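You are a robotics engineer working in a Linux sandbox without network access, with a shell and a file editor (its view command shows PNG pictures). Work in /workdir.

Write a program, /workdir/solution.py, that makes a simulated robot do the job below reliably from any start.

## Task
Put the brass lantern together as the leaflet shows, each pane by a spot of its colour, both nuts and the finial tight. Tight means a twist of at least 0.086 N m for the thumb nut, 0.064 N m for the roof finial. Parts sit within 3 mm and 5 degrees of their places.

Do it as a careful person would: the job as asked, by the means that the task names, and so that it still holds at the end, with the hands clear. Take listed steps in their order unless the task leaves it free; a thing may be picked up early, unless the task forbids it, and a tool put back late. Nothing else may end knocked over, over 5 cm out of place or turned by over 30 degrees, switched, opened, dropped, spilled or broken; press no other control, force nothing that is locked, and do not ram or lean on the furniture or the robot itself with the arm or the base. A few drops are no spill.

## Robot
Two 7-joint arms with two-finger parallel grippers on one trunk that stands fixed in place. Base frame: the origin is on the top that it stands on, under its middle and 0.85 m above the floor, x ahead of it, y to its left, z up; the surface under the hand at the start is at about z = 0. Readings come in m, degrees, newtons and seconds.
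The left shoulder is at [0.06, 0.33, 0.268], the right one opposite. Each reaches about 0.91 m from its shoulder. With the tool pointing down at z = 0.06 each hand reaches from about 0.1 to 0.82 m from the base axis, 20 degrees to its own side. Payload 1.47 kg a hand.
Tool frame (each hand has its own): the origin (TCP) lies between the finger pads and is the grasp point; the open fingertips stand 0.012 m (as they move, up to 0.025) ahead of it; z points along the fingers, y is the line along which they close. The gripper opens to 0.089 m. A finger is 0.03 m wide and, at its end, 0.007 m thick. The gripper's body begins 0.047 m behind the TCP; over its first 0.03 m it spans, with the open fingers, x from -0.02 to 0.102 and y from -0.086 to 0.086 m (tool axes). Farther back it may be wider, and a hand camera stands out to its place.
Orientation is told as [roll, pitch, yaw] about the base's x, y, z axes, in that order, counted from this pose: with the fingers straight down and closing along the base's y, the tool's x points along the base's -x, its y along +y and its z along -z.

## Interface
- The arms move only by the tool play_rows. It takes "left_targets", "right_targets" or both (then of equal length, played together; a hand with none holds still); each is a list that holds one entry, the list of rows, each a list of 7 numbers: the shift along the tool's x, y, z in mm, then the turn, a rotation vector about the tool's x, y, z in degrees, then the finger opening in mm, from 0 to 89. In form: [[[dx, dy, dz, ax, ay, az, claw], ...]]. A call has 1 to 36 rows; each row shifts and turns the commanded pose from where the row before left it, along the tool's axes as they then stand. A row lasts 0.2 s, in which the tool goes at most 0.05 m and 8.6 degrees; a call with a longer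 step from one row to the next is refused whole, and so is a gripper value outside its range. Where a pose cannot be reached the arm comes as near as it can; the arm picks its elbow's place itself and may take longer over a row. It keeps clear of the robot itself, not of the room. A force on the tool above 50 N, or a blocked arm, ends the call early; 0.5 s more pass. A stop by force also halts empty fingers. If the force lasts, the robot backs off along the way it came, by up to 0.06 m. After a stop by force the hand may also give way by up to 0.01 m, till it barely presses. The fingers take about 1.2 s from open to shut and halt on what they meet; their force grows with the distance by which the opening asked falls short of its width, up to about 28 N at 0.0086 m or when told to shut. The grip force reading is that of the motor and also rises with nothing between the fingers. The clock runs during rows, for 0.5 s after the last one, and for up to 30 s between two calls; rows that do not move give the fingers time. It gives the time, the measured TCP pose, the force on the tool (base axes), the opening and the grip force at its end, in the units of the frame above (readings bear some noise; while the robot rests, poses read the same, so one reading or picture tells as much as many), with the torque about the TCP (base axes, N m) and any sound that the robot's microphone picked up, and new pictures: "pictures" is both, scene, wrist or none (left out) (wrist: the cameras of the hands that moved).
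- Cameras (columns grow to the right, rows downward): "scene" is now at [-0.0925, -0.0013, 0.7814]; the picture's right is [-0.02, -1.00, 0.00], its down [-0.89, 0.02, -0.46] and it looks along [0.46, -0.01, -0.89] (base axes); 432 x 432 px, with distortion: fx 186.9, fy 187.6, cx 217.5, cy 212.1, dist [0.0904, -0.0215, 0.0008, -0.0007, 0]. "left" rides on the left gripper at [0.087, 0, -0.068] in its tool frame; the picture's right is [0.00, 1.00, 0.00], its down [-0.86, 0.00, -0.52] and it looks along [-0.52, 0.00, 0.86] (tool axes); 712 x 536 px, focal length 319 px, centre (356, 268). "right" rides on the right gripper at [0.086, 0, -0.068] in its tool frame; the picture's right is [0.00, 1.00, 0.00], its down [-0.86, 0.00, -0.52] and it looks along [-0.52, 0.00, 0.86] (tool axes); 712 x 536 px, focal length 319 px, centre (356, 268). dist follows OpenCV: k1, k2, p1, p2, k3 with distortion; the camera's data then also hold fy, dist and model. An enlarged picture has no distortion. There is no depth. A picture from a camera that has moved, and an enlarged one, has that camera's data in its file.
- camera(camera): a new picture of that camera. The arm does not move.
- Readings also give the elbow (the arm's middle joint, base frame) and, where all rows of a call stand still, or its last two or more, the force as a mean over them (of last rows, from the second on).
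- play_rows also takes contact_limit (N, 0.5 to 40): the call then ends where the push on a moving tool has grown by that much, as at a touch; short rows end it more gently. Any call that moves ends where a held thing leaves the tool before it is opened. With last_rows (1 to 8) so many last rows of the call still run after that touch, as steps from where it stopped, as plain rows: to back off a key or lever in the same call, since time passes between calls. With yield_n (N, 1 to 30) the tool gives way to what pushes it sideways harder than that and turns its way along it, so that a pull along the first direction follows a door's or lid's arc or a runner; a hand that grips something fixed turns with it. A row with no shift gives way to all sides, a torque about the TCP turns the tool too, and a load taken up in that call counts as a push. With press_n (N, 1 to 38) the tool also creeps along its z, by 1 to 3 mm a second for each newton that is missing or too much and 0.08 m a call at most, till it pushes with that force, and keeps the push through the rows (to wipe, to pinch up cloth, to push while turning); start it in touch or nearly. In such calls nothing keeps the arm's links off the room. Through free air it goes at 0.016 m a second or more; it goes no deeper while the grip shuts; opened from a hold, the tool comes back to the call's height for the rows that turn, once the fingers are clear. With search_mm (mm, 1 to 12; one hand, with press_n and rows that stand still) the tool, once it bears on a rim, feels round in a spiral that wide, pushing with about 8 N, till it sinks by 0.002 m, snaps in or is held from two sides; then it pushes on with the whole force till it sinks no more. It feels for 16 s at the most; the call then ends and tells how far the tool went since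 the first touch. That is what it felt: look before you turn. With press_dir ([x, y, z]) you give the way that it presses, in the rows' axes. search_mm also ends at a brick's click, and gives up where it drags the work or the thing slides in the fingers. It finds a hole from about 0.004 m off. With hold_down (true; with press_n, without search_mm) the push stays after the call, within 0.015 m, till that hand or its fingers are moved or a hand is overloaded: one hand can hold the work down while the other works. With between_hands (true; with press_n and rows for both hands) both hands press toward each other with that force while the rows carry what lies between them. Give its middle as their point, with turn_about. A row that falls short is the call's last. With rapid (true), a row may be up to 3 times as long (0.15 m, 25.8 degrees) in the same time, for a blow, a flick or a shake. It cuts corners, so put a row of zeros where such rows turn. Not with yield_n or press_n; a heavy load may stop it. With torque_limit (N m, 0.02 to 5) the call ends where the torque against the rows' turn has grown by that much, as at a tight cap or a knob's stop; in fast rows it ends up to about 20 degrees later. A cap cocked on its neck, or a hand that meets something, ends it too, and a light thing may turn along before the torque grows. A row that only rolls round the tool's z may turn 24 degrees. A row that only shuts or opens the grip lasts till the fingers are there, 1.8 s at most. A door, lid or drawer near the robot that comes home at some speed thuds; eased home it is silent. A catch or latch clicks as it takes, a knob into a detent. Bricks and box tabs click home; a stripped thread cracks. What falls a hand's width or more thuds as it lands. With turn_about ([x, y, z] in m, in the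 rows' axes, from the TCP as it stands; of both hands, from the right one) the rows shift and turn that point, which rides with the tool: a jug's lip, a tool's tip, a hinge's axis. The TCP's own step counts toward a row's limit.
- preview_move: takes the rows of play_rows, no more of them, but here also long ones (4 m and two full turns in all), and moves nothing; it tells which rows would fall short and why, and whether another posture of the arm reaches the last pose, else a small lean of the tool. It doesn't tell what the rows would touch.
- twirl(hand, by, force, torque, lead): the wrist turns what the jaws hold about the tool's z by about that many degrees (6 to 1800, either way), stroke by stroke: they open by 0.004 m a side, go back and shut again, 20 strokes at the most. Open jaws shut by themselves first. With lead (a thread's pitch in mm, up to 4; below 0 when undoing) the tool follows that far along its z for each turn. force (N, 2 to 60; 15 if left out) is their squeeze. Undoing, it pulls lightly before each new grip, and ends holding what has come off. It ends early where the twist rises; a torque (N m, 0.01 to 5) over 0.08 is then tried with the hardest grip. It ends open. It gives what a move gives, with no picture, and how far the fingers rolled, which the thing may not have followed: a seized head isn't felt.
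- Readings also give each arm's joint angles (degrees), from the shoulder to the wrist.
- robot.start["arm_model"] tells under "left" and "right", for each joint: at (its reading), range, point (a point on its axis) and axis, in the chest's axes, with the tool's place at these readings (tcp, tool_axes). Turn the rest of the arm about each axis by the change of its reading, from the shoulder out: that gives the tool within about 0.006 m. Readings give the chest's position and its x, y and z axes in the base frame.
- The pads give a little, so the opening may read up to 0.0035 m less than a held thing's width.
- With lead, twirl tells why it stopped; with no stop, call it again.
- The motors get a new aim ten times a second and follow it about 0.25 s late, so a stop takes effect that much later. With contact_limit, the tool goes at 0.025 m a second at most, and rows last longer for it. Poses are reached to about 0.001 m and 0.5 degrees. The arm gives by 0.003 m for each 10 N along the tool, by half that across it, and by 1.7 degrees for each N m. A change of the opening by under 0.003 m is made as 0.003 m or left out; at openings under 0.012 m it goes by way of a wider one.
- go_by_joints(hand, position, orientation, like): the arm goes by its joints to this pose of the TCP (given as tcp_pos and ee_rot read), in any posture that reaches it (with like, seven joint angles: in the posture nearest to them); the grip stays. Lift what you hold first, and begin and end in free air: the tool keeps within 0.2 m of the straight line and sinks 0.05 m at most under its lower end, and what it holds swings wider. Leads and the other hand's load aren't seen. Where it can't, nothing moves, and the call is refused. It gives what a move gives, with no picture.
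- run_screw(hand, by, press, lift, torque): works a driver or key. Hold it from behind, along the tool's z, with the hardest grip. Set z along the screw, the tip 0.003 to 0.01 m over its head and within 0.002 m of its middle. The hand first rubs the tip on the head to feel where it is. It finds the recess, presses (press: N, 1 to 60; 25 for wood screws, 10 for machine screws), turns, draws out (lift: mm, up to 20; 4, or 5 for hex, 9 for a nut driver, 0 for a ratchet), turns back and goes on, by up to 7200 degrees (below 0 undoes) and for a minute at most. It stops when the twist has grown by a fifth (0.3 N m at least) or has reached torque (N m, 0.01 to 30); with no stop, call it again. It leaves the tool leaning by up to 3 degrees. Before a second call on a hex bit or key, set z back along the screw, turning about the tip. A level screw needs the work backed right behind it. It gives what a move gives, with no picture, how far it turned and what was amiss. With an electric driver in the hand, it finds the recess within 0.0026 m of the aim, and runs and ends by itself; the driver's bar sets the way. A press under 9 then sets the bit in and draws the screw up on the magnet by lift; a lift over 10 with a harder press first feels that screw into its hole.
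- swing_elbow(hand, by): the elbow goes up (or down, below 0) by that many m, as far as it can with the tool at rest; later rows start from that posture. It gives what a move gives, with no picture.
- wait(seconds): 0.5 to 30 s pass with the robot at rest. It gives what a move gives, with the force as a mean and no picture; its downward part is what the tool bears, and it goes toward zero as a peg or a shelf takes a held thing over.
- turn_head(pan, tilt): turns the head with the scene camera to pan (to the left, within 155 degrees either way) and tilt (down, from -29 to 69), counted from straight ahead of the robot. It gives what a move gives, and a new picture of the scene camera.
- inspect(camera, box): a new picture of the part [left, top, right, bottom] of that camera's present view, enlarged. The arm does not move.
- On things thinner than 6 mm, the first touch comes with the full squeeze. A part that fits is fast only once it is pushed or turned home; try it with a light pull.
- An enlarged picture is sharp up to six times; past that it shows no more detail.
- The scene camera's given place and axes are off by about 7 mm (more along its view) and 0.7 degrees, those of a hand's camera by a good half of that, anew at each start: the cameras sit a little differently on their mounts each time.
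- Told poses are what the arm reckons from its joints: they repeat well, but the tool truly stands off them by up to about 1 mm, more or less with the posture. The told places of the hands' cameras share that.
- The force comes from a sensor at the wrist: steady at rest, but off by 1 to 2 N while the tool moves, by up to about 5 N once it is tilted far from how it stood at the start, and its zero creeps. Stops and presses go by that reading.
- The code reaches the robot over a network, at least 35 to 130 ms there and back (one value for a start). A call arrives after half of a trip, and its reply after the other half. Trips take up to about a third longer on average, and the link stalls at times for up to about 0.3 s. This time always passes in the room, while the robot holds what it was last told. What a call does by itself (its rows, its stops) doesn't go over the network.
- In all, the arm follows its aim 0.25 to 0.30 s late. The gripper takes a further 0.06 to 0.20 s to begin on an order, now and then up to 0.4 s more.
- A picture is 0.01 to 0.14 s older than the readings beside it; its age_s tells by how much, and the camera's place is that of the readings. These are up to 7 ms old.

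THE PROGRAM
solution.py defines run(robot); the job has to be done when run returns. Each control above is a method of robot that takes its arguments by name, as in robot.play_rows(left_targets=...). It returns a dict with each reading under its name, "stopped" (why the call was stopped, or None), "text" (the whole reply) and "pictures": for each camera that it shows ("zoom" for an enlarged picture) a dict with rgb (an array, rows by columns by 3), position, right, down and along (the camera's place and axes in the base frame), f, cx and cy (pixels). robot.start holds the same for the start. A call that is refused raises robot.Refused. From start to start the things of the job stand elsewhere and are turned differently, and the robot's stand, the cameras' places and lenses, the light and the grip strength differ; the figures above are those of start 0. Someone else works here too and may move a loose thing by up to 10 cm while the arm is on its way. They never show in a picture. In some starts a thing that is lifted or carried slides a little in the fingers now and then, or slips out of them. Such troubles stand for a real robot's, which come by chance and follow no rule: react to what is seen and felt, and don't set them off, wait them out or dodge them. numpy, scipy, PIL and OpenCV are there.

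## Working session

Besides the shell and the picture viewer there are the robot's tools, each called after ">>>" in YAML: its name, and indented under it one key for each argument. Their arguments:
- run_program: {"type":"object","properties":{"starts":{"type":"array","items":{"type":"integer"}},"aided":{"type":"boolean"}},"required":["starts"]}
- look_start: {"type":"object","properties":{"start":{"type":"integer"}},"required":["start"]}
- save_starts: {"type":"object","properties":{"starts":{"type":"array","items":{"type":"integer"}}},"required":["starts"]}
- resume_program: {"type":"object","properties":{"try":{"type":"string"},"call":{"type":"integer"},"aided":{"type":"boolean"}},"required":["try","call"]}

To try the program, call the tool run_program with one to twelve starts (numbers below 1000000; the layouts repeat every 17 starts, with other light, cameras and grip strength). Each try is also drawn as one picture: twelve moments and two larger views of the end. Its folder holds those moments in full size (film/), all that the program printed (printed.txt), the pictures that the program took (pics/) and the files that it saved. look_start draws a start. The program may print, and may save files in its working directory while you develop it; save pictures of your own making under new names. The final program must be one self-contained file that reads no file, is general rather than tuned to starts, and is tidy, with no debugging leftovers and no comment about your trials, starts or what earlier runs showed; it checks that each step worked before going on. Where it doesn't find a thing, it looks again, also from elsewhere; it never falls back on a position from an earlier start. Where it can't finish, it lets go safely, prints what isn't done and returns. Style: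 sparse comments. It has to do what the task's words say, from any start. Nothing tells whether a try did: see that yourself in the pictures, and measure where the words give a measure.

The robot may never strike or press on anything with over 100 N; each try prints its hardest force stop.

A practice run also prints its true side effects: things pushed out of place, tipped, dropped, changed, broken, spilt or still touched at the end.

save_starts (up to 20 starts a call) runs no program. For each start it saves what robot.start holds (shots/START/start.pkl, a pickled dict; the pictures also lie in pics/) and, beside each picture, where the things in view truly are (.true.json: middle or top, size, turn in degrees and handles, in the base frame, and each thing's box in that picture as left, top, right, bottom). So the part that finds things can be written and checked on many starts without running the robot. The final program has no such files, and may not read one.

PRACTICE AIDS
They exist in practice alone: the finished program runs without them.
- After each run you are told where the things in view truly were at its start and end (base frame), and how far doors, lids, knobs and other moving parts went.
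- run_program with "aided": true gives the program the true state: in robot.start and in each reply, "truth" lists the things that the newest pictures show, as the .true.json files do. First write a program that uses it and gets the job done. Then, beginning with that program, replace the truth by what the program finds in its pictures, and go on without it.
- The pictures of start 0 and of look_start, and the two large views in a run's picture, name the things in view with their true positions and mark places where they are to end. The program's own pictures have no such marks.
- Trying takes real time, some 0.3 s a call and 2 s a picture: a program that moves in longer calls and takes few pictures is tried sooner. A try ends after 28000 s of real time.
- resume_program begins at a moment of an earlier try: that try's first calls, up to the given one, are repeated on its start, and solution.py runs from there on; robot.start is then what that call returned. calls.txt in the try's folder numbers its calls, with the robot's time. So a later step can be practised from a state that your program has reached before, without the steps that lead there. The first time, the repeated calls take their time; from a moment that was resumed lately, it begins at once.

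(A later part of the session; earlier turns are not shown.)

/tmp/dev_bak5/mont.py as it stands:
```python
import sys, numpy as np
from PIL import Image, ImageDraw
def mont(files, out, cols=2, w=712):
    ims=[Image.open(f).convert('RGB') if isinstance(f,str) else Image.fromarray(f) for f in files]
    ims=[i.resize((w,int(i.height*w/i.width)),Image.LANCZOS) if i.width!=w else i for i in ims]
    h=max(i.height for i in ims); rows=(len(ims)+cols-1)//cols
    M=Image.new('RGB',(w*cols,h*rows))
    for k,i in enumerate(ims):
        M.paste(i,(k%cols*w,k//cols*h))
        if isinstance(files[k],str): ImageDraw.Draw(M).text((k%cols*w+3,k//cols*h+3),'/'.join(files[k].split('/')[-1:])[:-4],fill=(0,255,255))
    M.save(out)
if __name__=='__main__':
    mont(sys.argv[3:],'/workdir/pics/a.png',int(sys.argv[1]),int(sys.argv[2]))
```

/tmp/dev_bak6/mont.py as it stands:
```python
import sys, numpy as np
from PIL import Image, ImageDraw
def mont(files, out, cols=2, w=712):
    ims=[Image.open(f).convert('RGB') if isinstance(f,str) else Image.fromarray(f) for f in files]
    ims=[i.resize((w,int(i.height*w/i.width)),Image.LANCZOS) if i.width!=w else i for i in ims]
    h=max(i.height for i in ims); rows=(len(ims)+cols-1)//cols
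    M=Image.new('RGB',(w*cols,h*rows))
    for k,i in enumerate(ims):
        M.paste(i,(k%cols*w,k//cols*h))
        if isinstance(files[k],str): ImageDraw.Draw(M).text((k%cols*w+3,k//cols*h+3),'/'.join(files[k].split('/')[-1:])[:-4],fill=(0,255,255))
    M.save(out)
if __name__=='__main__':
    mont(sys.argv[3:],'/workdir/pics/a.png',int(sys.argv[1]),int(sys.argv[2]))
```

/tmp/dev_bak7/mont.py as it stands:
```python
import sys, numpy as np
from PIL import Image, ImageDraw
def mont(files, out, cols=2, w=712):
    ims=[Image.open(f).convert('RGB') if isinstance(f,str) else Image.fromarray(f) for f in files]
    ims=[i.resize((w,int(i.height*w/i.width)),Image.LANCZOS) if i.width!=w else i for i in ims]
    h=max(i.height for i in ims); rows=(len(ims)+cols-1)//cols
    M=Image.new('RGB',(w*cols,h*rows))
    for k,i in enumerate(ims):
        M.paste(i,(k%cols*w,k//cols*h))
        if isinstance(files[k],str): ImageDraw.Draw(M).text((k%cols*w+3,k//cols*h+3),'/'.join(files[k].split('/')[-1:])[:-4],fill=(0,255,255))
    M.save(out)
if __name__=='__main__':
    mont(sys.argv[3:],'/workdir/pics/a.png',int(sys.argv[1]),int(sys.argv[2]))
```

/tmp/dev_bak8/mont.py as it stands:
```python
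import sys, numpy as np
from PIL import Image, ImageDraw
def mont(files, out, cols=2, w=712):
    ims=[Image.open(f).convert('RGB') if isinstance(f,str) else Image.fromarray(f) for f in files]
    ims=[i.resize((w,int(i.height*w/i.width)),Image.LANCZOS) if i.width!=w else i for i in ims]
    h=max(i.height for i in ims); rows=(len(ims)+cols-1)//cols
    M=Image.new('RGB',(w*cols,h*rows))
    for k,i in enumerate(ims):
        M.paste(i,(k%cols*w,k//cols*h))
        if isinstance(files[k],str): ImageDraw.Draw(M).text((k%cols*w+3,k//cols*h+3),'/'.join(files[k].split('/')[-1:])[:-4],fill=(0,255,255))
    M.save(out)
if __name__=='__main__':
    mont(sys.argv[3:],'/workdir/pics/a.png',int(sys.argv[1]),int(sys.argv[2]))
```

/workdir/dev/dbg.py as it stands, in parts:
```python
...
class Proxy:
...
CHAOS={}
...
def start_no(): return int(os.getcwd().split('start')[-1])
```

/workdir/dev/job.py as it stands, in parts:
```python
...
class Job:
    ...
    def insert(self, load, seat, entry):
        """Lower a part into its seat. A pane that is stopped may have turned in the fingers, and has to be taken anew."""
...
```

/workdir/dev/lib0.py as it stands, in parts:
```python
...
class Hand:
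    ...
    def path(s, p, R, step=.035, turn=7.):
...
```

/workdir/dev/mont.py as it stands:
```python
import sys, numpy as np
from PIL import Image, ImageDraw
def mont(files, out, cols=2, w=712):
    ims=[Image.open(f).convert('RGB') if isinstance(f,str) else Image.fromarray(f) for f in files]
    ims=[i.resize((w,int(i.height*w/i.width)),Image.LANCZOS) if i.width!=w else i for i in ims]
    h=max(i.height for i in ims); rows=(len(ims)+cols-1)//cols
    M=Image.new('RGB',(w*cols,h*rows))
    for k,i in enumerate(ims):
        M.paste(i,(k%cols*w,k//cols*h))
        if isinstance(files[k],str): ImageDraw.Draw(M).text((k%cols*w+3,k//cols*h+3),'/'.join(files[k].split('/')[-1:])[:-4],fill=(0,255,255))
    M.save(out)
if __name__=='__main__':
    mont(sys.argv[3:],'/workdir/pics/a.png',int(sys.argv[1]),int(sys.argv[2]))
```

>>> run_program:
  starts: [0,1,2,3,7,12]

```text
start 0: the program ran to its end; ended at 788 s after 403 calls; force stops 0; side effects: none; picture: runs/035_start0/film.png
truly, at the start (base frame, m): lantern base middle [0.292, 0.015, 0.075], turned -90.0 degrees; candle cup middle [0.212, 0.14, 0.024], turned -90.0 degrees; short candle middle [0.362, 0.338, 0.037], turned 38.0 degrees; lantern column middle [0.207, 0.345, 0.05], turned -90.0 degrees; lantern column middle [0.207, 0.3, 0.05], turned -90.0 degrees; lantern column middle [0.207, 0.255, 0.05], turned -90.0 degrees; lantern column middle [0.257, 0.345, 0.05], turned -90.0 degrees; lantern column middle [0.257, 0.3, 0.05], turned -90.0 degrees; lantern column middle [0.257, 0.255, 0.05], turned -90.0 degrees; slotted crown middle [0.332, 0.19, 0.024], turned -90.0 degrees; red pane middle [0.198, -0.195, 0.059], turned -90.0 degrees; green pane middle [0.238, -0.12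, 0.059], turned -90.0 degrees; blue pane middle [0.278, -0.195, 0.059], turned -90.0 degrees; red pane middle [0.278, -0.12, 0.059], turned -90.0 degrees; green pane middle [0.238, -0.195, 0.059], turned -90.0 degrees; blue pane middle [0.198, -0.12, 0.059], turned -90.0 degrees
truly, at the end (base frame, m): lantern base middle [0.292, 0.015, 0.075], turned -90.0 degrees; candle cup middle [0.292, 0.014, 0.04], turned -47.0 degrees; short candle middle [0.293, 0.014, 0.057], turned 85.0 degrees; lantern column middle [0.293, -0.051, 0.066], turned -150.0 degrees; lantern column middle [0.348, -0.019, 0.066], turned 143.0 degrees; lantern column middle [0.291, 0.081, 0.066], turned -122.0 degrees; lantern column middle [0.349, 0.048, 0.066], turned -7.0 degrees; lantern column middle [0.235, 0.047, 0.066], turned 28.0 degrees; lantern column middle [0.234, -0.018, 0.066], turned 86.0 degrees; slotted crown middle [0.291, 0.015, 0.107], turned -90.0 degrees; red pane middle [0.197, -0.195, 0.059], turned -90.0 degrees; green pane middle [0.237, -0.12, 0.059], turned -90.0 degrees; blue pane middle [0.277, -0.195, 0.059], turned -90.0 degrees; red pane middle [0.277, -0.12, 0.059], turned -90.0 degrees; green pane middle [0.237, -0.195, 0.059], turned -90.0 degrees; blue pane middle [0.197, -0.12, 0.059], turned -90.0 degrees
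127 setback: the part slipped out of the fingers
209 setback: the part slipped out of the fingers
403 the lantern is together

start 1: the program ran to its end; ended at 773 s after 401 calls; force stops 0; side effects: none; picture: runs/035_start1/film.png
truly, at the start (base frame, m): lantern base middle [0.34, -0.098, 0.075], turned -15.0 degrees; candle cup middle [0.204, 0.039, 0.024], turned -91.0 degrees; short candle middle [0.26, 0.321, 0.025], turned 74.0 degrees; lantern column middle [0.203, 0.245, 0.05], turned -91.0 degrees; lantern column middle [0.202, 0.2, 0.05], turned -91.0 degrees; lantern column middle [0.201, 0.155, 0.05], turned -91.0 degrees; lantern column middle [0.253, 0.244, 0.05], turned -91.0 degrees; lantern column middle [0.252, 0.199, 0.05], turned -91.0 degrees; lantern column middle [0.251, 0.154, 0.05], turned -91.0 degrees; slotted crown middle [0.325, 0.087, 0.024], turned -91.0 degrees; red pane middle [0.184, -0.295, 0.059], turned -91.0 degrees; green pane middle [0.226, -0.221, 0.059], turned -91.0 degrees; blue pane middle [0.264, -0.297, 0.059], turned -91.0 degrees; red pane middle [0.266, -0.222, 0.059], turned -91.0 degrees; green pane middle [0.224, -0.296, 0.059], turned -91.0 degrees; blue pane middle [0.186, -0.22, 0.059], turned -91.0 degrees
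truly, at the end (base frame, m): lantern base middle [0.282, -0.093, 0.075], turned -15.0 degrees; candle cup middle [0.281, -0.093, 0.04], turned -172.0 degrees; short candle middle [0.28, -0.093, 0.057], turned -125.0 degrees; lantern column middle [0.217, -0.076, 0.066], turned -22.0 degrees; lantern column middle [0.346, -0.11, 0.066], turned 143.0 degrees; lantern column middle [0.299, -0.157, 0.066], turned 84.0 degrees; lantern column middle [0.235, -0.14, 0.066], turned 50.0 degrees; lantern column middle [0.328, -0.046, 0.066], turned 11.0 degrees; lantern column middle [0.264, -0.03, 0.066], turned 50.0 degrees; slotted crown middle [0.282, -0.093, 0.107], turned -135.0 degrees; red pane middle [0.183, -0.295, 0.059], turned -91.0 degrees; green pane middle [0.225, -0.221, 0.059], turned -91.0 degrees; blue pane middle [0.263, -0.297, 0.059], turned -91.0 degrees; red pane middle [0.265, -0.222, 0.059], turned -91.0 degrees; green pane middle [0.223, -0.296, 0.059], turned -91.0 degrees; blue pane middle [0.185, -0.22, 0.059], turned -91.0 degrees
83 setback: the part slipped out of the fingers
174 setback: the part slipped out of the fingers
321 setback: the part slipped out of the fingers
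401 the lantern is together

start 2: the program ran to its end; ended at 859 s after 462 calls; force stops 0; side effects: none; picture: runs/035_start2/film.png
truly, at the start (base frame, m): lantern base middle [0.292, 0.015, 0.075], turned -90.0 degrees; candle cup middle [0.212, 0.14, 0.024], turned -90.0 degrees; short candle middle [0.325, 0.379, 0.037], turned -147.0 degrees; lantern column middle [0.207, 0.345, 0.05], turned -90.0 degrees; lantern column middle [0.207, 0.3, 0.05], turned -90.0 degrees; lantern column middle [0.207, 0.255, 0.05], turned -90.0 degrees; lantern column middle [0.257, 0.345, 0.05], turned -90.0 degrees; lantern column middle [0.257, 0.3, 0.05], turned -90.0 degrees; lantern column middle [0.257, 0.255, 0.05], turned -90.0 degrees; slotted crown middle [0.332, 0.19, 0.024], turned -90.0 degrees; red pane middle [0.198, -0.195, 0.059], turned -90.0 degrees; green pane middle [0.238, -0.12, 0.059], turned -90.0 degrees; blue pane middle [0.278, -0.195, 0.059], turned -90.0 degrees; red pane middle [0.278, -0.12, 0.059], turned -90.0 degrees; green pane middle [0.238, -0.195, 0.059], turned -90.0 degrees; blue pane middle [0.198, -0.12, 0.059], turned -90.0 degrees
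truly, at the end (base frame, m): lantern base middle [0.291, 0.016, 0.075], turned -90.0 degrees; candle cup middle [0.292, 0.015, 0.04], turned -125.0 degrees; short candle middle [0.291, 0.014, 0.057], turned -4.0 degrees; lantern column middle [0.291, -0.05, 0.066], turned -151.0 degrees; lantern column middle [0.349, -0.017, 0.066], turned 155.0 degrees; lantern column middle [0.29, 0.082, 0.066], turned -129.0 degrees; lantern column middle [0.348, 0.05, 0.066], turned 70.0 degrees; lantern column middle [0.233, 0.049, 0.066], turned -127.0 degrees; lantern column middle [0.234, -0.018, 0.066], turned -122.0 degrees; slotted crown middle [0.291, 0.016, 0.107], turned -90.0 degrees; red pane middle [0.197, -0.195, 0.059], turned -90.0 degrees; green pane middle [0.237, -0.12, 0.059], turned -90.0 degrees; blue pane middle [0.277, -0.195, 0.059], turned -90.0 degrees; red pane middle [0.277, -0.12, 0.059], turned -90.0 degrees; green pane middle [0.237, -0.195, 0.059], turned -90.0 degrees; blue pane middle [0.197, -0.12, 0.059], turned -90.0 degrees
81 setback: the part slipped out of the fingers
126 setback: the part slipped out of the fingers
169 setback: the part slipped out of the fingers
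239 setback: the part slipped out of the fingers
462 the lantern is together

start 3: the program ran to its end; ended at 997 s after 510 calls; force stops 0; side effects: none; picture: runs/035_start3/film.png
truly, at the start (base frame, m): lantern base middle [0.292, 0.065, 0.075], turned -90.0 degrees; candle cup middle [0.16, 0.195, 0.019], turned -152.0 degrees; short candle middle [0.217, 0.468, 0.011], turned 180.0 degrees; lantern column middle [0.207, 0.395, 0.05], turned -90.0 degrees; lantern column middle [0.207, 0.35, 0.05], turned -90.0 degrees; lantern column middle [0.207, 0.305, 0.05], turned -90.0 degrees; lantern column middle [0.257, 0.395, 0.05], turned -90.0 degrees; lantern column middle [0.257, 0.35, 0.05], turned -90.0 degrees; lantern column middle [0.257, 0.305, 0.05], turned -90.0 degrees; slotted crown middle [0.332, 0.24, 0.024], turned -90.0 degrees; red pane middle [0.198, -0.145, 0.059], turned -90.0 degrees; green pane middle [0.238, -0.07, 0.059], turned -90.0 degrees; blue pane middle [0.278, -0.145, 0.059], turned -90.0 degrees; red pane middle [0.278, -0.07, 0.059], turned -90.0 degrees; green pane middle [0.238, -0.145, 0.059], turned -90.0 degrees; blue pane middle [0.198, -0.07, 0.059], turned -90.0 degrees
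truly, at the end (base frame, m): lantern base middle [0.292, 0.065, 0.075], turned -90.0 degrees; candle cup middle [0.292, 0.064, 0.04], turned 92.0 degrees; short candle middle [0.292, 0.063, 0.057], turned -175.0 degrees; lantern column middle [0.349, 0.032, 0.066], turned 84.0 degrees; lantern column middle [0.291, 0.131, 0.066], turned -166.0 degrees; lantern column middle [0.291, -0.001, 0.066], turned -84.0 degrees; lantern column middle [0.234, 0.032, 0.066], turned -174.0 degrees; lantern column middle [0.235, 0.097, 0.066], turned 135.0 degrees; lantern column middle [0.349, 0.097, 0.066], turned 143.0 degrees; slotted crown middle [0.292, 0.065, 0.107], turned -90.0 degrees; red pane middle [0.197, -0.145, 0.059], turned -90.0 degrees; green pane middle [0.237, -0.07, 0.059], turned -90.0 degrees; blue pane middle [0.277, -0.145, 0.059], turned -90.0 degrees; red pane middle [0.277, -0.07, 0.059], turned -90.0 degrees; green pane middle [0.237, -0.145, 0.059], turned -90.0 degrees; blue pane middle [0.197, -0.07, 0.059], turned -90.0 degrees
100 setback: the part slipped out of the fingers
261 setback: the part slipped out of the fingers
358 setback: the part slipped out of the fingers
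452 setback: the part slipped out of the fingers
510 the lantern is together

start 7: the program ran to its end; ended at 950 s after 472 calls; force stops 0; side effects: none; picture: runs/035_start7/film.png
truly, at the start (base frame, m): lantern base middle [0.406, 0.01, 0.075], turned -90.0 degrees; candle cup middle [0.271, -0.025, 0.024], turned -130.0 degrees; short candle middle [0.31, 0.311, 0.037], turned 43.0 degrees; lantern column middle [0.202, 0.35, 0.05], turned -90.0 degrees; lantern column middle [0.203, 0.305, 0.05], turned -90.0 degrees; lantern column middle [0.203, 0.26, 0.05], turned -90.0 degrees; lantern column middle [0.252, 0.35, 0.05], turned -90.0 degrees; lantern column middle [0.253, 0.305, 0.05], turned -90.0 degrees; lantern column middle [0.253, 0.26, 0.05], turned -90.0 degrees; slotted crown middle [0.328, 0.195, 0.024], turned -90.0 degrees; red pane middle [0.195, -0.19, 0.059], turned -90.0 degrees; green pane middle [0.235, -0.115, 0.059], turned -90.0 degrees; blue pane middle [0.275, -0.19, 0.059], turned -90.0 degrees; red pane middle [0.275, -0.115, 0.059], turned -90.0 degrees; green pane middle [0.235, -0.19, 0.059], turned -90.0 degrees; blue pane middle [0.195, -0.115, 0.059], turned -90.0 degrees
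truly, at the end (base frame, m): lantern base middle [0.29, 0.012, 0.075], turned -90.0 degrees; candle cup middle [0.291, 0.012, 0.04], turned 143.0 degrees; short candle middle [0.291, 0.012, 0.057], turned -171.0 degrees; lantern column middle [0.29, -0.054, 0.066], turned -161.0 degrees; lantern column middle [0.289, 0.078, 0.066], turned -176.0 degrees; lantern column middle [0.348, -0.02, 0.066], turned 82.0 degrees; lantern column middle [0.348, 0.046, 0.066], turned 69.0 degrees; lantern column middle [0.233, 0.044, 0.066], turned 18.0 degrees; lantern column middle [0.233, -0.021, 0.066], turned 35.0 degrees; slotted crown middle [0.291, 0.012, 0.107], turned -90.0 degrees; red pane middle [0.194, -0.19, 0.059], turned -90.0 degrees; green pane middle [0.234, -0.115, 0.059], turned -90.0 degrees; blue pane middle [0.274, -0.19, 0.059], turned -90.0 degrees; red pane middle [0.274, -0.115, 0.059], turned -90.0 degrees; green pane middle [0.234, -0.19, 0.059], turned -90.0 degrees; blue pane middle [0.194, -0.115, 0.059], turned -90.0 degrees
212 setback: the part slipped out of the fingers
298 setback: the part slipped out of the fingers
416 setback: the part slipped out of the fingers
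472 the lantern is together

start 12: the program ran to its end; ended at 761 s after 420 calls; force stops 0; side effects: none; picture: runs/035_start12/film.png
truly, at the start (base frame, m): lantern base middle [0.404, -0.09, 0.075], turned -172.0 degrees; candle cup middle [0.23, -0.131, 0.024], turned -44.0 degrees; short candle middle [0.316, 0.213, 0.037], turned 175.0 degrees; lantern column middle [0.207, 0.245, 0.05], turned -90.0 degrees; lantern column middle [0.207, 0.2, 0.05], turned -90.0 degrees; lantern column middle [0.207, 0.155, 0.05], turned -90.0 degrees; lantern column middle [0.257, 0.245, 0.05], turned -90.0 degrees; lantern column middle [0.257, 0.2, 0.05], turned -90.0 degrees; lantern column middle [0.257, 0.155, 0.05], turned -90.0 degrees; slotted crown middle [0.332, 0.09, 0.024], turned -90.0 degrees; red pane middle [0.198, -0.295, 0.059], turned -90.0 degrees; green pane middle [0.238, -0.22, 0.059], turned -90.0 degrees; blue pane middle [0.278, -0.295, 0.059], turned -90.0 degrees; red pane middle [0.278, -0.22, 0.059], turned -90.0 degrees; green pane middle [0.238, -0.295, 0.059], turned -90.0 degrees; blue pane middle [0.198, -0.22, 0.059], turned -90.0 degrees
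truly, at the end (base frame, m): lantern base middle [0.291, -0.093, 0.075], turned -174.0 degrees; candle cup middle [0.291, -0.093, 0.04], turned 24.0 degrees; short candle middle [0.29, -0.093, 0.057], turned 161.0 degrees; lantern column middle [0.225, -0.1, 0.066], turned 18.0 degrees; lantern column middle [0.356, -0.086, 0.066], turned 164.0 degrees; lantern column middle [0.33, -0.146, 0.066], turned -31.0 degrees; lantern column middle [0.264, -0.154, 0.066], turned -38.0 degrees; lantern column middle [0.252, -0.039, 0.066], turned 133.0 degrees; lantern column middle [0.317, -0.032, 0.066], turned -119.0 degrees; slotted crown middle [0.291, -0.092, 0.107], turned 126.0 degrees; red pane middle [0.197, -0.295, 0.059], turned -90.0 degrees; green pane middle [0.237, -0.22, 0.059], turned -90.0 degrees; blue pane middle [0.277, -0.295, 0.059], turned -90.0 degrees; red pane middle [0.277, -0.22, 0.059], turned -90.0 degrees; green pane middle [0.237, -0.295, 0.059], turned -90.0 degrees; blue pane middle [0.197, -0.22, 0.059], turned -90.0 degrees
82 setback: the part slipped out of the fingers
143 setback: the part slipped out of the fingers
299 setback: the part slipped out of the fingers
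420 the lantern is together
```

```bash
cd /workdir/runs; for d in 035_*; do echo == $d; grep -h "CHAOS\|search\|plan move" $d/log.txt | tail -n +2 | sed 's/^[0-9/]* //' | cut -c1-170; done
```

```text
== 035_start0
CHAOS drop column 0.1 
search [('column', ([0.258, 0.267, 0.051], 0, -130))] 
CHAOS drop column 0.12 
search [('column', ([0.248, 0.39, 0.014], 75, 73))] 
plan move column left None [-0.1552 -0.5123 -0.8447] [0.3309 0.3744 0.0195] [-0.0 -1.0 0.0] 18.83 
plan move column left 35 [0.0041 0.5720 -0.8202] [0.3309 0.3369 0.0120] [0.0 0.0 1.0] 7.142 
== 035_start1
CHAOS drop cup 0.12 
search [('cup', ([0.206, 0.039, 0.026], 2, -167))] 
search [('column', ([0.25, 0.153, 0.05], 0, 169))] 
CHAOS drop column 0.06 
search [('column', ([0.215, 0.256, 0.05], 0, 111))] 
== 035_start12
plan move cup left None [-0.0187 -0.0036 -0.9998] [0.2015 0.0275 0.0120] [0.0 0.0 1.0] 2.452 
CHAOS drop cup 0.13 
search [('cup', ([0.25, -0.134, 0.025], 1, -131)) ('column', ([0.256, 0.244, 0.05], 0, -153))] 
plan move cup left None [-0.0169 -0.0195 -0.9997] [0.2015 0.0275 0.0120] [0.0000 0.0000 1.0000] 3.032 
CHAOS drop base 0.04 
search [] 
CHAOS drop column 0.09 
search [('column', ([0.246, 0.253, 0.05], 0, -168))] 
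== 035_start2
CHAOS drop cup 0.1 
search [('cup', ([0.212, 0.138, 0.025], 1, 178))] 
CHAOS drop cup 0.06 
search [('cup', ([0.213, 0.138, 0.025], 1, -161))] 
CHAOS drop cup 0.12 
search [('cup', ([0.212, 0.138, 0.026], 1, 179))] 
CHAOS drop candle 0.12 
search [('candle', ([0.324, 0.378, 0.042], 0, 89))] 
== 035_start3
plan move cup right 55 [-0.0254 0.1192 -0.9925] [0.2030 0.1760 0.0120] [0.0 0.0 1.0] 11.17 
search [('cup', ([0.204, 0.175, 0.025], 2, -158))] 
plan move candle left 30 [-0.0027 -0.4825 -0.8759] [0.3430 0.3860 0.0126] [0.0091 -0.0515 0.9986] 15.9 
CHAOS drop column 0.12 
search [('column', ([0.267, 0.295, 0.05], 0, -109))] 
CHAOS drop column 0.12 
search [('column', ([0.208, 0.316, 0.05], 1, -152))] 
CHAOS drop crown 0.12 
search [('crown', ([0.319, 0.259, 0.025], 0, 33))] 
== 035_start7
plan move cup right None [-0.0239 -0.0108 -0.9997] [0.1986 0.1336 0.0120] [0.0 0.0 1.0] 3.307 
CHAOS drop column 0.04 
search [('column', ([0.265, 0.304, 0.05], 0, 141))] 
search [('column', ([0.228, 0.232, 0.05], 0, -91))] 
CHAOS drop crown 0.08 
search [('crown', ([0.3, 0.175, 0.025], 1, 30))] 
```

```bash
cd /workdir/dev
cat > /workdir/solution.py <<'E'
import sys; sys.path.insert(0,'/workdir/dev')
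from dbg import *
import dbg
def run(robot):
    n=start_no()
    dbg.CHAOS.update({
     38:dict(pane=[.1,0,0,(.06,.015,0)],finial=[.1]),
     40:dict(pane=[0,0,(.12,.02,0),0,0,(.1,0,.03)],nut=[.1]),
     43:dict(pane=[0,0,0,0,(.04,.008,0)],roof=[.1],finial=[0,.1]),
     47:dict(pane=[(.12,-.02,0)],nut=[0,.12]),
     48:dict(pane=[0,(.05,0,-.03)],roof=[(.12,0,.03)]),
     42:dict(pane=[0,0,0,(.12,.005,.01)],nut=[.12,0,.05],finial=[0,.12]),
    }[n])
    try: J.run(Proxy(robot))
    except Exception: print(traceback.format_exc()[-700:])
E
```

```text
(no output)
```

>>> run_program:
  starts: [38,40,43,47,48,42]

```text
start 38: the program ran to its end; ended at 2266 s after 1134 calls; force stops 0; side effects: none; picture: runs/036_start38/film.png
truly, at the start (base frame, m): lantern base middle [0.292, 0.015, 0.075], turned -90.0 degrees; candle cup middle [0.159, 0.267, 0.018], turned -148.0 degrees; short candle middle [0.216, 0.211, 0.037], turned 39.0 degrees; lantern column middle [0.207, 0.345, 0.05], turned -90.0 degrees; lantern column middle [0.207, 0.3, 0.05], turned -90.0 degrees; lantern column middle [0.207, 0.255, 0.05], turned -90.0 degrees; lantern column middle [0.257, 0.345, 0.05], turned -90.0 degrees; lantern column middle [0.257, 0.3, 0.05], turned -90.0 degrees; lantern column middle [0.257, 0.255, 0.05], turned -90.0 degrees; slotted crown middle [0.332, 0.19, 0.024], turned -90.0 degrees; red pane middle [0.198, -0.195, 0.059], turned -90.0 degrees; green pane middle [0.238, -0.12, 0.059], turned -90.0 degrees; blue pane middle [0.278, -0.195, 0.059], turned -90.0 degrees; red pane middle [0.278, -0.12, 0.059], turned -90.0 degrees; green pane middle [0.238, -0.195, 0.059], turned -90.0 degrees; blue pane middle [0.198, -0.12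, 0.059], turned -90.0 degrees
truly, at the end (base frame, m): lantern base middle [0.292, 0.015, 0.075], turned -90.0 degrees; candle cup middle [0.292, 0.016, 0.04], turned -52.0 degrees; short candle middle [0.292, 0.017, 0.057], turned -124.0 degrees; lantern column middle [0.235, -0.017, 0.066], turned -172.0 degrees; lantern column middle [0.235, 0.048, 0.066], turned 26.0 degrees; lantern column middle [0.293, 0.081, 0.066], turned -155.0 degrees; lantern column middle [0.35, 0.048, 0.066], turned 71.0 degrees; lantern column middle [0.349, -0.018, 0.066], turned 172.0 degrees; slotted crown middle [0.291, 0.016, 0.107], turned -90.0 degrees; red pane middle [0.235, 0.015, 0.075], turned 90.0 degrees; green pane middle [0.239, -0.197, 0.059], turned 90.0 degrees; blue pane middle [0.263, 0.065, 0.075], turned -150.0 degrees; red pane middle [0.276, -0.074, 0.049], turned -90.0 degrees; green pane middle [0.32, 0.066, 0.075], turned -30.0 degrees; blue pane middle [0.195, -0.12, 0.059], turned -90.0 degrees; lantern roof middle [0.291, -0.38, 0.046], turned -177.0 degrees
411 setback: the part slipped out of the fingers
472 setback: the green pane does not go in
524 setback: the green pane does not go in
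583 setback: the part slipped out of the fingers
643 setback: there is no way to take the blue pane
774 setback: the green pane is not where it was
850 setback: the green pane does not go in
903 setback: the green pane does not go in
967 setback: the green pane does not go in
1041 setback: the green pane does not go in
1098 setback: the green pane does not go in
1134 not done: red pane, green pane, blue pane, roof, nut, nut, finial

start 40: the program ran to its end; ended at 2997 s after 1245 calls; force stops 0; side effects: none; picture: runs/036_start40/film.png
truly, at the start (base frame, m): lantern base middle [0.292, 0.015, 0.075], turned -90.0 degrees; candle cup middle [0.404, -0.05, 0.024], turned -50.0 degrees; short candle middle [0.203, 0.422, 0.011], turned 0.0 degrees; lantern column middle [0.207, 0.345, 0.05], turned -90.0 degrees; lantern column middle [0.207, 0.3, 0.05], turned -90.0 degrees; lantern column middle [0.207, 0.255, 0.05], turned -90.0 degrees; lantern column middle [0.257, 0.345, 0.05], turned -90.0 degrees; lantern column middle [0.257, 0.3, 0.05], turned -90.0 degrees; lantern column middle [0.257, 0.255, 0.05], turned -90.0 degrees; slotted crown middle [0.332, 0.19, 0.024], turned -90.0 degrees; red pane middle [0.198, -0.195, 0.059], turned -90.0 degrees; green pane middle [0.238, -0.12, 0.059], turned -90.0 degrees; blue pane middle [0.278, -0.195, 0.059], turned -90.0 degrees; red pane middle [0.278, -0.12, 0.059], turned -90.0 degrees; green pane middle [0.238, -0.195, 0.059], turned -90.0 degrees; blue pane middle [0.198, -0.12, 0.059], turned -90.0 degrees
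truly, at the end (base frame, m): lantern base middle [0.292, 0.015, 0.075], turned -90.0 degrees; candle cup middle [0.292, 0.014, 0.04], turned -134.0 degrees; lantern column middle [0.235, -0.018, 0.065], turned -134.0 degrees; slotted crown middle [0.293, 0.015, 0.107], turned -90.0 degrees; red pane middle [0.235, 0.015, 0.075], turned -90.0 degrees; lantern roof middle [0.291, 0.016, 0.148], turned 90.0 degrees; thumb nut middle [0.292, 0.081, 0.138], turned -113.0 degrees; thumb nut middle [0.292, -0.051, 0.138], turned 78.0 degrees; roof finial middle [0.291, 0.016, 0.198], turned 157.0 degrees
355 setback: the part slipped out of the fingers
474 setback: the part slipped out of the fingers
537 setback: the part slipped out of the fingers
720 setback: the part slipped out of the fingers
807 setback: the part slipped out of the fingers
917 setback: the part slipped out of the fingers
1118 setback: the part slipped out of the fingers
1245 the lantern is together

start 43: the program ran to its end; ended at 2427 s after 977 calls; force stops 0; side effects: none; picture: runs/036_start43/film.png
truly, at the start (base frame, m): lantern base middle [0.224, 0.023, 0.075], turned -176.0 degrees; candle cup middle [0.443, -0.136, 0.016], turned 96.0 degrees; short candle middle [0.212, 0.2, 0.037], turned -90.0 degrees; lantern column middle [0.207, 0.345, 0.05], turned -90.0 degrees; lantern column middle [0.207, 0.3, 0.05], turned -90.0 degrees; lantern column middle [0.207, 0.255, 0.05], turned -90.0 degrees; lantern column middle [0.257, 0.345, 0.05], turned -90.0 degrees; lantern column middle [0.257, 0.3, 0.05], turned -90.0 degrees; lantern column middle [0.257, 0.255, 0.05], turned -90.0 degrees; slotted crown middle [0.332, 0.19, 0.024], turned -90.0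 degrees; red pane middle [0.198, -0.195, 0.059], turned -90.0 degrees; green pane middle [0.238, -0.12, 0.059], turned -90.0 degrees; blue pane middle [0.278, -0.195, 0.059], turned -90.0 degrees; red pane middle [0.278, -0.12, 0.059], turned -90.0 degrees; green pane middle [0.238, -0.195, 0.059], turned -90.0 degrees; blue pane middle [0.198, -0.12, 0.059], turned -90.0 degrees
truly, at the end (base frame, m): lantern base middle [0.295, 0.009, 0.075], turned -176.0 degrees; candle cup middle [0.295, 0.01, 0.04], turned -6.0 degrees; lantern column middle [0.23, 0.005, 0.065], turned -167.0 degrees; lantern column middle [0.259, 0.063, 0.065], turned -172.0 degrees; lantern column middle [0.266, -0.051, 0.065], turned 55.0 degrees; slotted crown middle [0.296, 0.009, 0.107], turned -116.0 degrees; green pane middle [0.245, 0.035, 0.075], turned -116.0 degrees; blue pane middle [0.248, -0.022, 0.075], turned -56.0 degrees; red pane middle [0.292, 0.067, 0.075], turned -176.0 degrees; lantern roof middle [0.296, 0.009, 0.148], turned -177.0 degrees; thumb nut middle [0.229, 0.004, 0.138], turned 10.0 degrees; thumb nut middle [0.361, 0.014, 0.138], turned 161.0 degrees; roof finial middle [0.296, 0.009, 0.198], turned -34.0 degrees
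78 setback: the arm fell short
239 setback: the part slipped out of the fingers
372 setback: the part slipped out of the fingers
525 setback: the part slipped out of the fingers
587 setback: the part slipped out of the fingers
717 setback: the part slipped out of the fingers
915 setback: the part slipped out of the fingers
977 the lantern is together

start 47: the program ran to its end; ended at 2476 s after 1015 calls; force stops 0; side effects: none; picture: runs/036_start47/film.png
truly, at the start (base frame, m): lantern base middle [0.229, -0.11, 0.075], turned -2.0 degrees; candle cup middle [0.407, -0.124, 0.024], turned -78.0 degrees; short candle middle [0.306, 0.321, 0.011], turned -180.0 degrees; lantern column middle [0.207, 0.245, 0.05], turned -90.0 degrees; lantern column middle [0.207, 0.2, 0.05], turned -90.0 degrees; lantern column middle [0.207, 0.155, 0.05], turned -90.0 degrees; lantern column middle [0.257, 0.245, 0.05], turned -90.0 degrees; lantern column middle [0.257, 0.2, 0.05], turned -90.0 degrees; lantern column middle [0.257, 0.155, 0.05], turned -90.0 degrees; slotted crown middle [0.332, 0.09, 0.024], turned -90.0 degrees; red pane middle [0.198, -0.295, 0.059], turned -90.0 degrees; green pane middle [0.238, -0.22, 0.059], turned -90.0 degrees; blue pane middle [0.278, -0.295, 0.059], turned -90.0 degrees; red pane middle [0.278, -0.22, 0.059], turned -90.0 degrees; green pane middle [0.238, -0.295, 0.059], turned -90.0 degrees; blue pane middle [0.198, -0.22, 0.059], turned -90.0 degrees
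truly, at the end (base frame, m): lantern base middle [0.292, -0.089, 0.075], turned -1.0 degrees; candle cup middle [0.292, -0.088, 0.04], turned -137.0 degrees; lantern column middle [0.226, -0.087, 0.065], turned 24.0 degrees; lantern column middle [0.258, -0.145, 0.065], turned 7.0 degrees; lantern column middle [0.261, -0.031, 0.065], turned -91.0 degrees; slotted crown middle [0.292, -0.089, 0.107], turned 179.0 degrees; green pane middle [0.243, -0.059, 0.075], turned -121.0 degrees; blue pane middle [0.244, -0.117, 0.075], turned -61.0 degrees; lantern roof middle [0.292, -0.088, 0.148], turned -1.0 degrees; thumb nut middle [0.226, -0.088, 0.138], turned -4.0 degrees; thumb nut middle [0.358, -0.09, 0.138], turned -136.0 degrees; roof finial middle [0.292, -0.088, 0.198], turned 173.0 degrees
387 setback: the part slipped out of the fingers
720 setback: the part slipped out of the fingers
954 setback: the finial is not where it was
1015 the lantern is together

start 48: the program ran to its end; ended at 2047 s after 815 calls; force stops 0; side effects: none; picture: runs/036_start48/film.png
truly, at the start (base frame, m): lantern base middle [0.292, -0.085, 0.075], turned -90.0 degrees; candle cup middle [0.19, 0.037, 0.024], turned 123.0 degrees; short candle middle [0.361, 0.211, 0.037], turned 22.0 degrees; lantern column middle [0.207, 0.245, 0.05], turned -90.0 degrees; lantern column middle [0.207, 0.2, 0.05], turned -90.0 degrees; lantern column middle [0.207, 0.155, 0.05], turned -90.0 degrees; lantern column middle [0.257, 0.245, 0.05], turned -90.0 degrees; lantern column middle [0.257, 0.2, 0.05], turned -90.0 degrees; lantern column middle [0.257, 0.155, 0.05], turned -90.0 degrees; slotted crown middle [0.332, 0.09, 0.024], turned -90.0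 degrees; red pane middle [0.198, -0.295, 0.059], turned -90.0 degrees; green pane middle [0.238, -0.22, 0.059], turned -90.0 degrees; blue pane middle [0.278, -0.295, 0.059], turned -90.0 degrees; red pane middle [0.278, -0.22, 0.059], turned -90.0 degrees; green pane middle [0.238, -0.295, 0.059], turned -90.0 degrees; blue pane middle [0.198, -0.22, 0.059], turned -90.0 degrees
truly, at the end (base frame, m): lantern base middle [0.292, -0.085, 0.075], turned -90.0 degrees; short candle middle [0.292, -0.086, 0.057], turned 72.0 degrees; lantern column middle [0.234, -0.118, 0.065], turned 39.0 degrees; lantern column middle [0.349, -0.051, 0.065], turned 8.0 degrees; lantern column middle [0.235, -0.052, 0.065], turned 172.0 degrees; slotted crown middle [0.292, -0.084, 0.107], turned -150.0 degrees; blue pane middle [0.263, -0.034, 0.075], turned 30.0 degrees; red pane middle [0.235, -0.084, 0.075], turned -90.0 degrees; lantern roof middle [0.292, -0.085, 0.148], turned 90.0 degrees; thumb nut middle [0.292, -0.019, 0.138], turned -58.0 degrees; thumb nut middle [0.292, -0.151, 0.138], turned 72.0 degrees; roof finial middle [0.292, -0.085, 0.198], turned -155.0 degrees
202 setback: the part slipped out of the fingers
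349 setback: the part slipped out of the fingers
539 setback: the part slipped out of the fingers
815 the lantern is together

start 42: the program ran to its end; ended at 1646 s after 834 calls; force stops 0; side effects: none; picture: runs/036_start42/film.png
truly, at the start (base frame, m): lantern base middle [0.374, 0.007, 0.075], turned 170.0 degrees; candle cup middle [0.212, 0.14, 0.024], turned -90.0 degrees; short candle middle [0.336, 0.371, 0.037], turned -80.0 degrees; lantern column middle [0.207, 0.345, 0.05], turned -90.0 degrees; lantern column middle [0.207, 0.3, 0.05], turned -90.0 degrees; lantern column middle [0.207, 0.255, 0.05], turned -90.0 degrees; lantern column middle [0.257, 0.345, 0.05], turned -90.0 degrees; lantern column middle [0.257, 0.3, 0.05], turned -90.0 degrees; lantern column middle [0.257, 0.255, 0.05], turned -90.0 degrees; slotted crown middle [0.332, 0.19, 0.024], turned -90.0 degrees; red pane middle [0.198, -0.195, 0.059], turned -90.0 degrees; green pane middle [0.238, -0.12, 0.059], turned -90.0 degrees; blue pane middle [0.278, -0.195, 0.059], turned -90.0 degrees; red pane middle [0.278, -0.12, 0.059], turned -90.0 degrees; green pane middle [0.238, -0.195, 0.059], turned -90.0 degrees; blue pane middle [0.198, -0.12, 0.059], turned -90.0 degrees
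truly, at the end (base frame, m): lantern base middle [0.292, 0.007, 0.075], turned 170.0 degrees; candle cup middle [0.291, 0.007, 0.04], turned -151.0 degrees; short candle middle [0.29, 0.007, 0.057], turned -41.0 degrees; lantern column middle [0.357, -0.003, 0.066], turned 129.0 degrees; lantern column middle [0.314, -0.054, 0.066], turned -126.0 degrees; lantern column middle [0.227, 0.018, 0.066], turned -166.0 degrees; lantern column middle [0.268, 0.069, 0.066], turned 148.0 degrees; lantern column middle [0.249, -0.044, 0.066], turned -90.0 degrees; lantern column middle [0.334, 0.058, 0.066], turned -152.0 degrees; slotted crown middle [0.293, 0.007, 0.107], turned -70.0 degrees; green pane middle [0.249, 0.043, 0.075], turned 50.0 degrees; blue pane middle [0.239, -0.014, 0.075], turned -69.0 degrees; red pane middle [0.283, -0.05, 0.075], turned -10.0 degrees; green pane middle [0.337, -0.03, 0.075], turned 50.0 degrees; blue pane middle [0.201, -0.042, 0.034], turned -89.0 degrees; lantern roof middle [0.377, -0.294, 0.049], turned -92.0 degrees
383 setback: the part slipped out of the fingers
424 setback: the part slipped out of the fingers
506 setback: there is no way to take the blue pane
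541 setback: there is no way to take the blue pane
600 setback: the part slipped out of the fingers
657 setback: there is no way to take the blue pane
689 setback: there is no way to take the blue pane
733 setback: there is no way to take the blue pane
770 setback: there is no way to take the blue pane
797 setback: there is no way to take the blue pane
829 setback: there is no way to take the blue pane
834 not done: blue pane, roof, nut, nut, finial
```

```bash
cd /workdir/runs; f(){ awk -v a=$2 -v b=$3 '{n=$1+0} n>=a&&n<=b' $1/log.txt | grep -v "lantern crown\|^S\| marks\|sound" | sed -E 's/\/[0-9]+//; s/([0-9]\.[0-9]{3})[0-9]+/\1/g' | cut -c1-${4:-150}; }; f 036_start38 403 900 | grep -v "sight.*tilt 0\.\| grip " | head -70; echo; f 036_start43 70 79 220
```

```text
409 CHAOS drop red pane 0.1 
411 setback: the part slipped out of the fingers 
440 search [('red pane', None) ('finial', ([0.148, -0.401, 0.015], 94, -4))] 
446 plan seat green pane left 90.35 150.3 cost 6.812 tilt 0.000 
467 hold green pane [-1.6 -0.0 -0.8 -0.0 0.3 0.0] 1 0.004 #50
471 lowered [-0.5 -0.0 -59.4] 59.39 [-0.300 0.000 0.800] 
472 setback: the green pane does not go in 
476 hold green pane [-2.1 -0.0 0.2 -0.0 0.8 0.0] 1 0.004 #52
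478 lowered [-1.4 -0.1 0.1] -0.055 [0.1 0.0 1.2] 
503 search [('red pane', ([0.273, -0.077, 0.044], 74, 101))] 
507 plan seat green pane right -89.51 -29.58 cost 6.985 tilt 0.000 
519 hold green pane [-0.5 0.0 -0.4 0.0 0.6 0.0] 1 0.004 #56
523 lowered [-1.1 -0.1 -58.2] 58.25 [-0.300 0.300 0.500] 
524 setback: the green pane does not go in 
528 hold green pane [5.4 -0.0 -9.1 -0.0 -1.1 0.0] 1 0.004 #58
530 lowered [-1.0 0.1 -9.2] 9.185 [0.5 -0.4 1.1] 
532 hold green pane [2.2 -0.0 -2.2 -0.0 -0.3 0.0] 1 0.004 #59
534 lowered [-0.1 -0.2 -2.3] 2.329 [0.6 0.0 1.1] 
565 search [('red pane', None)] 
571 plan seat green pane right -89.18 150.4 cost 7.005 tilt 0.000 
581 CHAOS drop green pane 0.06 
583 setback: the part slipped out of the fingers 
614 search [('red pane', ([0.274, -0.077, 0.035], 89, 53)) ('green pane', ([0.23, -0.118, 0.044], 50, -92))] 
618 plan seat blue pane right -89.61 -149.6 cost 7.41 tilt 10 
631 hold blue pane [0.2 -0.0 -1.1 0.0 0.4 -0.0] 1 0.004 #66
635 lowered [-1.1 0.1 -1.8] 1.941 [-0.4 -0.3 1.3] 
641 sight blue pane [0.194 -0.119 0.058] d [-0.003 0.001 -0.000] tilt 2.547 0.580 0.626 #68
643 sight blue pane [0.194 -0.120 0.058] d [0.000 -0.000 0.000] tilt 3.262 0.567 0.730 #69
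643 setback: there is no way to take the blue pane ([0.266, 0.067, 0.138], [-0.1, -0.1, 1.4], [-0.05, 0.04, -0.01], [49.6, 9.0, 11.1, 120.4, 3.8, 59.9
671 search [('red pane', None)] 
677 plan seat green pane left 90.36 150.4 cost 8.751 tilt 10 
699 hold green pane [-1.6 -0.0 -1.0 -0.0 0.3 0.0] 1 0.004 #73
703 lowered [0.6 0.2 -1.1] 1.144 [0.0 -0.5 1.1] 
728 plan seat red pane left -89.57 90.52 cost 10.01 tilt 25 
742 hold red pane [-0.5 0.0 -0.6 0.0 0.7 -0.0] 1 0.004 #78
746 lowered [0.8 -0.3 -1.2] 0.764 [0.2 -0.1 1.4] 
751 sight green pane [0.232 -0.116 0.042] d [0.001 0.002 -0.001] tilt 50.39 0.716 0.906 #80
753 sight green pane [0.232 -0.116 0.043] d [-0.000 -0.000 0.001] tilt 49.47 0.633 0.822 #81
753 plan move green pane left None [0.077 0.000 -0.997] [0.197 -0.194 0.012] [0.000 0.000 1.000] 5.888 
757 sight green pane [0.231 -0.116 0.043] d [-0.000 -0.000 -0.000] tilt 50.38 0.621 0.001 #82
767 hold green pane [-9.4 -1.9 11.4 -0.2 4.2 -0.4] 0.494 0.044 #83
769 lowered [1.0 -0.1 -1.4] 1.708 [-0.3 0.3 1.1] 
774 sight green pane [0.201 -0.191 0.058] d [0.004 0.003 -0.000] tilt 1.406 0.078 0.490 #84
774 setback: the green pane is not where it was 
797 search [('red pane', ([0.275, -0.075, 0.047], 70, 95)) ('green pane', ([0.157, -0.197, 0.018], 74, 89))] 
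799 sight green pane [0.156 -0.195 0.019] d [-0.000 0.001 0.002] tilt 72.76 0.581 0.937 #85
801 sight green pane [0.154 -0.196 0.015] d [-0.002 -0.001 -0.004] tilt 72.16 0.665 0.934 #86
801 plan move green pane left None [-0.670 0.027 -0.741] [0.236 -0.195 0.012] [-0.000 0.000 1.000] 10.01 
815 sight green pane [0.154 -0.196 0.016] d [0.000 0.000 0.001] tilt 71.25 0.629 0.858 #87
824 hold green pane [-0.3 0.5 1.3 -0.1 0.4 0.2] 0.594 0.044 #88
826 lowered [-0.813 -0.349 -0.004] -0.397 [0.100 0.300 0.700] 
833 plan seat green pane left -89.3 -29.61 cost 9.082 tilt 16 
845 hold green pane [-0.3 0.0 -1.1 -0.0 1.0 0.0] 1 0.004 #92
849 lowered [-24.8 -0.4 -78.8] 82.6 [0.2 0.0 1.1] 
850 setback: the green pane does not go in 
854 hold green pane [0.5 0.0 -1.4 -0.0 0.5 0.0] 1 0.004 #94
856 lowered [0.164 0.273 -0.784] 0.707 [0.2 0.3 1.1] 
880 search [('red pane', None)] 
886 plan seat green pane right 91.44 150.3 cost 8.938 tilt 10 
898 hold green pane [-0.6 0.0 0.2 0.0 0.7 0.0] 1 0.004 #98

71 grip nut 0.020 [1.4 0.4 0.0 -0.0 -0.1 -0.2] 
77 hold nut [-0.7 -0.9 -0.1 -0.4 0.3 1.4] 0.578 0.020 #4
78 short [] [-5.2 -13.5 -4.1 163.8 25.3 33.6 -119.6] [0.346 0.341 0.058] 
78 setback: the arm fell short 
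79   stop play_rows stopped in row 1 (left hand): the held thing left the tool; the commanded pose is now the measured one 
```

```bash
cd /workdir/runs; f(){ awk -v a=$2 -v b=$3 '{n=$1+0} n>=a&&n<=b' $1/log.txt | grep -v "lantern crown\|^S\| marks\|sound" | sed -E 's/\/[0-9]+//; s/([0-9]\.[0-9]{3})[0-9]+/\1/g' | cut -c1-${4:-150}; }; f 036_start42 376 690 | grep -v "sight.*tilt 0\.\| grip \|hold\|lowered"; python ../dev/mont.py 2 900 036_start38/pics/$(ls 036_start38/pics | grep png | tail -1) 036_start42/pics/$(ls 036_start42/pics | grep png | tail -1); ls 036_start42/o*.jpg | tail -3
```

```text
383   stop play_rows stopped in row 3 (left hand): the held thing left the tool; the commanded pose is now the measured one 
383 setback: the part slipped out of the fingers 
406 search [('blue pane', ([0.196, -0.121, 0.059], 2, 90))] 
410 sight blue pane [0.196 -0.121 0.058] d [-0.000 0.000 -0.000] tilt 1.423 0.661 0.876 #49
412 sight blue pane [0.196 -0.120 0.058] d [-0.000 0.000 -0.000] tilt 1.531 0.648 0.908 #50
412 plan seat blue pane right -90.35 -69.69 cost 7.979 tilt 10 
416 sight blue pane [0.196 -0.120 0.058] d [-0.000 0.000 -0.000] tilt 1.568 0.594 0.244 #51
422 CHAOS drop blue pane 0.12 
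424 setback: the part slipped out of the fingers 
453 search [('blue pane', ([0.202, -0.044, 0.034], 90, 139))] 
457 plan seat green pane right 89.92 -129.7 cost 8.699 tilt 10 
481 plan seat red pane right -90.02 -9.768 cost 9.892 tilt 16 
504 sight blue pane [0.201 -0.041 0.034] d [-0.000 0.002 0.000] tilt 89.97 0.676 0.876 #62
506 sight blue pane [0.201 -0.042 0.034] d [0.000 -0.000 0.000] tilt 90.07 0.664 0.784 #63
506 setback: there is no way to take the blue pane ([0.296, 0.063, 0.138], [-0.1, -0.3, 0.7], [-0.02, 0.02, -0.01], [61.3, 2.4, 3.3, 131.6, -23.1, 43.
535 search [] 
539 sight blue pane [0.201 -0.041 0.034] d [-0.000 0.000 -0.000] tilt 89.95 0.67 0.879 #64
541 sight blue pane [0.201 -0.041 0.034] d [0.000 0.000 -0.000] tilt 89.95 0.675 0.801 #65
541 setback: there is no way to take the blue pane ([0.296, 0.063, 0.138], [-0.1, -0.3, 0.7], [-0.02, 0.02, -0.01], [61.3, 2.4, 3.3, 131.6, -23.1, 43.
569 search [] 
571 sight blue pane [0.201 -0.041 0.034] d [-0.000 -0.000 0.000] tilt 89.98 0.674 0.879 #66
583 sight blue pane [0.201 -0.041 0.034] d [0.000 -0.000 -0.000] tilt 90.01 0.655 0.805 #67
586 sight nut [0.308 -0.168 0.023] d [0.000 -0.000 0.000] tilt 86.66 0.710 0.942 #68
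589 sight nut [0.307 -0.168 0.022] d [-0.000 0.000 -0.000] tilt 86.99 0.730 0.932 #69
589 plan move nut left 10 [-0.237 0.021 -0.971] [0.333 -0.173 0.015] [0.366 -0.077 0.927] 11.32 
593 sight nut [0.308 -0.168 0.022] d [0.000 0.000 0.000] tilt 86.87 0.661 0.909 #70
598 CHAOS drop nut 0.12 
600 setback: the part slipped out of the fingers 
624 search [('nut', ([0.297, -0.148, 0.023], 89, 41))] 
628 sight blue pane [0.201 -0.042 0.034] d [-0.000 -0.000 0.000] tilt 90.12 0.663 0.877 #71
630 sight blue pane [0.201 -0.042 0.034] d [0.000 0.000 -0.000] tilt 89.69 0.605 0.788 #72
632 sight nut [0.296 -0.147 0.022] d [-0.000 0.000 -0.001] tilt 90.13 0.688 0.958 #73
634 sight nut [0.296 -0.147 0.022] d [0.000 0.000 -0.000] tilt 89.82 0.680 0.946 #74
634 plan move nut right None [-0.329 -0.012 -0.944] [0.211 0.140 0.022] [0.866 0.500 0.000] 26.36 
638 sight nut [0.296 -0.147 0.022] d [0.000 -0.000 0.000] tilt 89.81 0.681 0.884 #75
655 sight blue pane [0.201 -0.042 0.034] d [-0.000 0.000 -0.000] tilt 90.18 0.674 0.877 #77
657 sight blue pane [0.201 -0.042 0.034] d [0.000 0.000 0.000] tilt 89.75 0.608 0.787 #78
657 setback: there is no way to take the blue pane ([0.214, 0.142, 0.047], [0.3, 0.0, 0.5], [-0.04, 0.09, -0.02], [62.0, 17.9, 10.8, 131.1, -36.3, 23.
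685 search [] 
687 sight blue pane [0.201 -0.042 0.034] d [-0.000 -0.000 -0.000] tilt 90.12 0.666 0.880 #79
689 sight blue pane [0.201 -0.041 0.034] d [0.000 0.000 -0.000] tilt 89.97 0.595 0.825 #80
689 setback: there is no way to take the blue pane ([0.214, 0.142, 0.047], [0.3, 0.0, 0.5], [-0.04, 0.09, -0.02], [62.0, 17.9, 10.8, 131.1, -36.3, 23.
036_start42/o086.jpg
036_start42/o087.jpg
036_start42/o088.jpg
```

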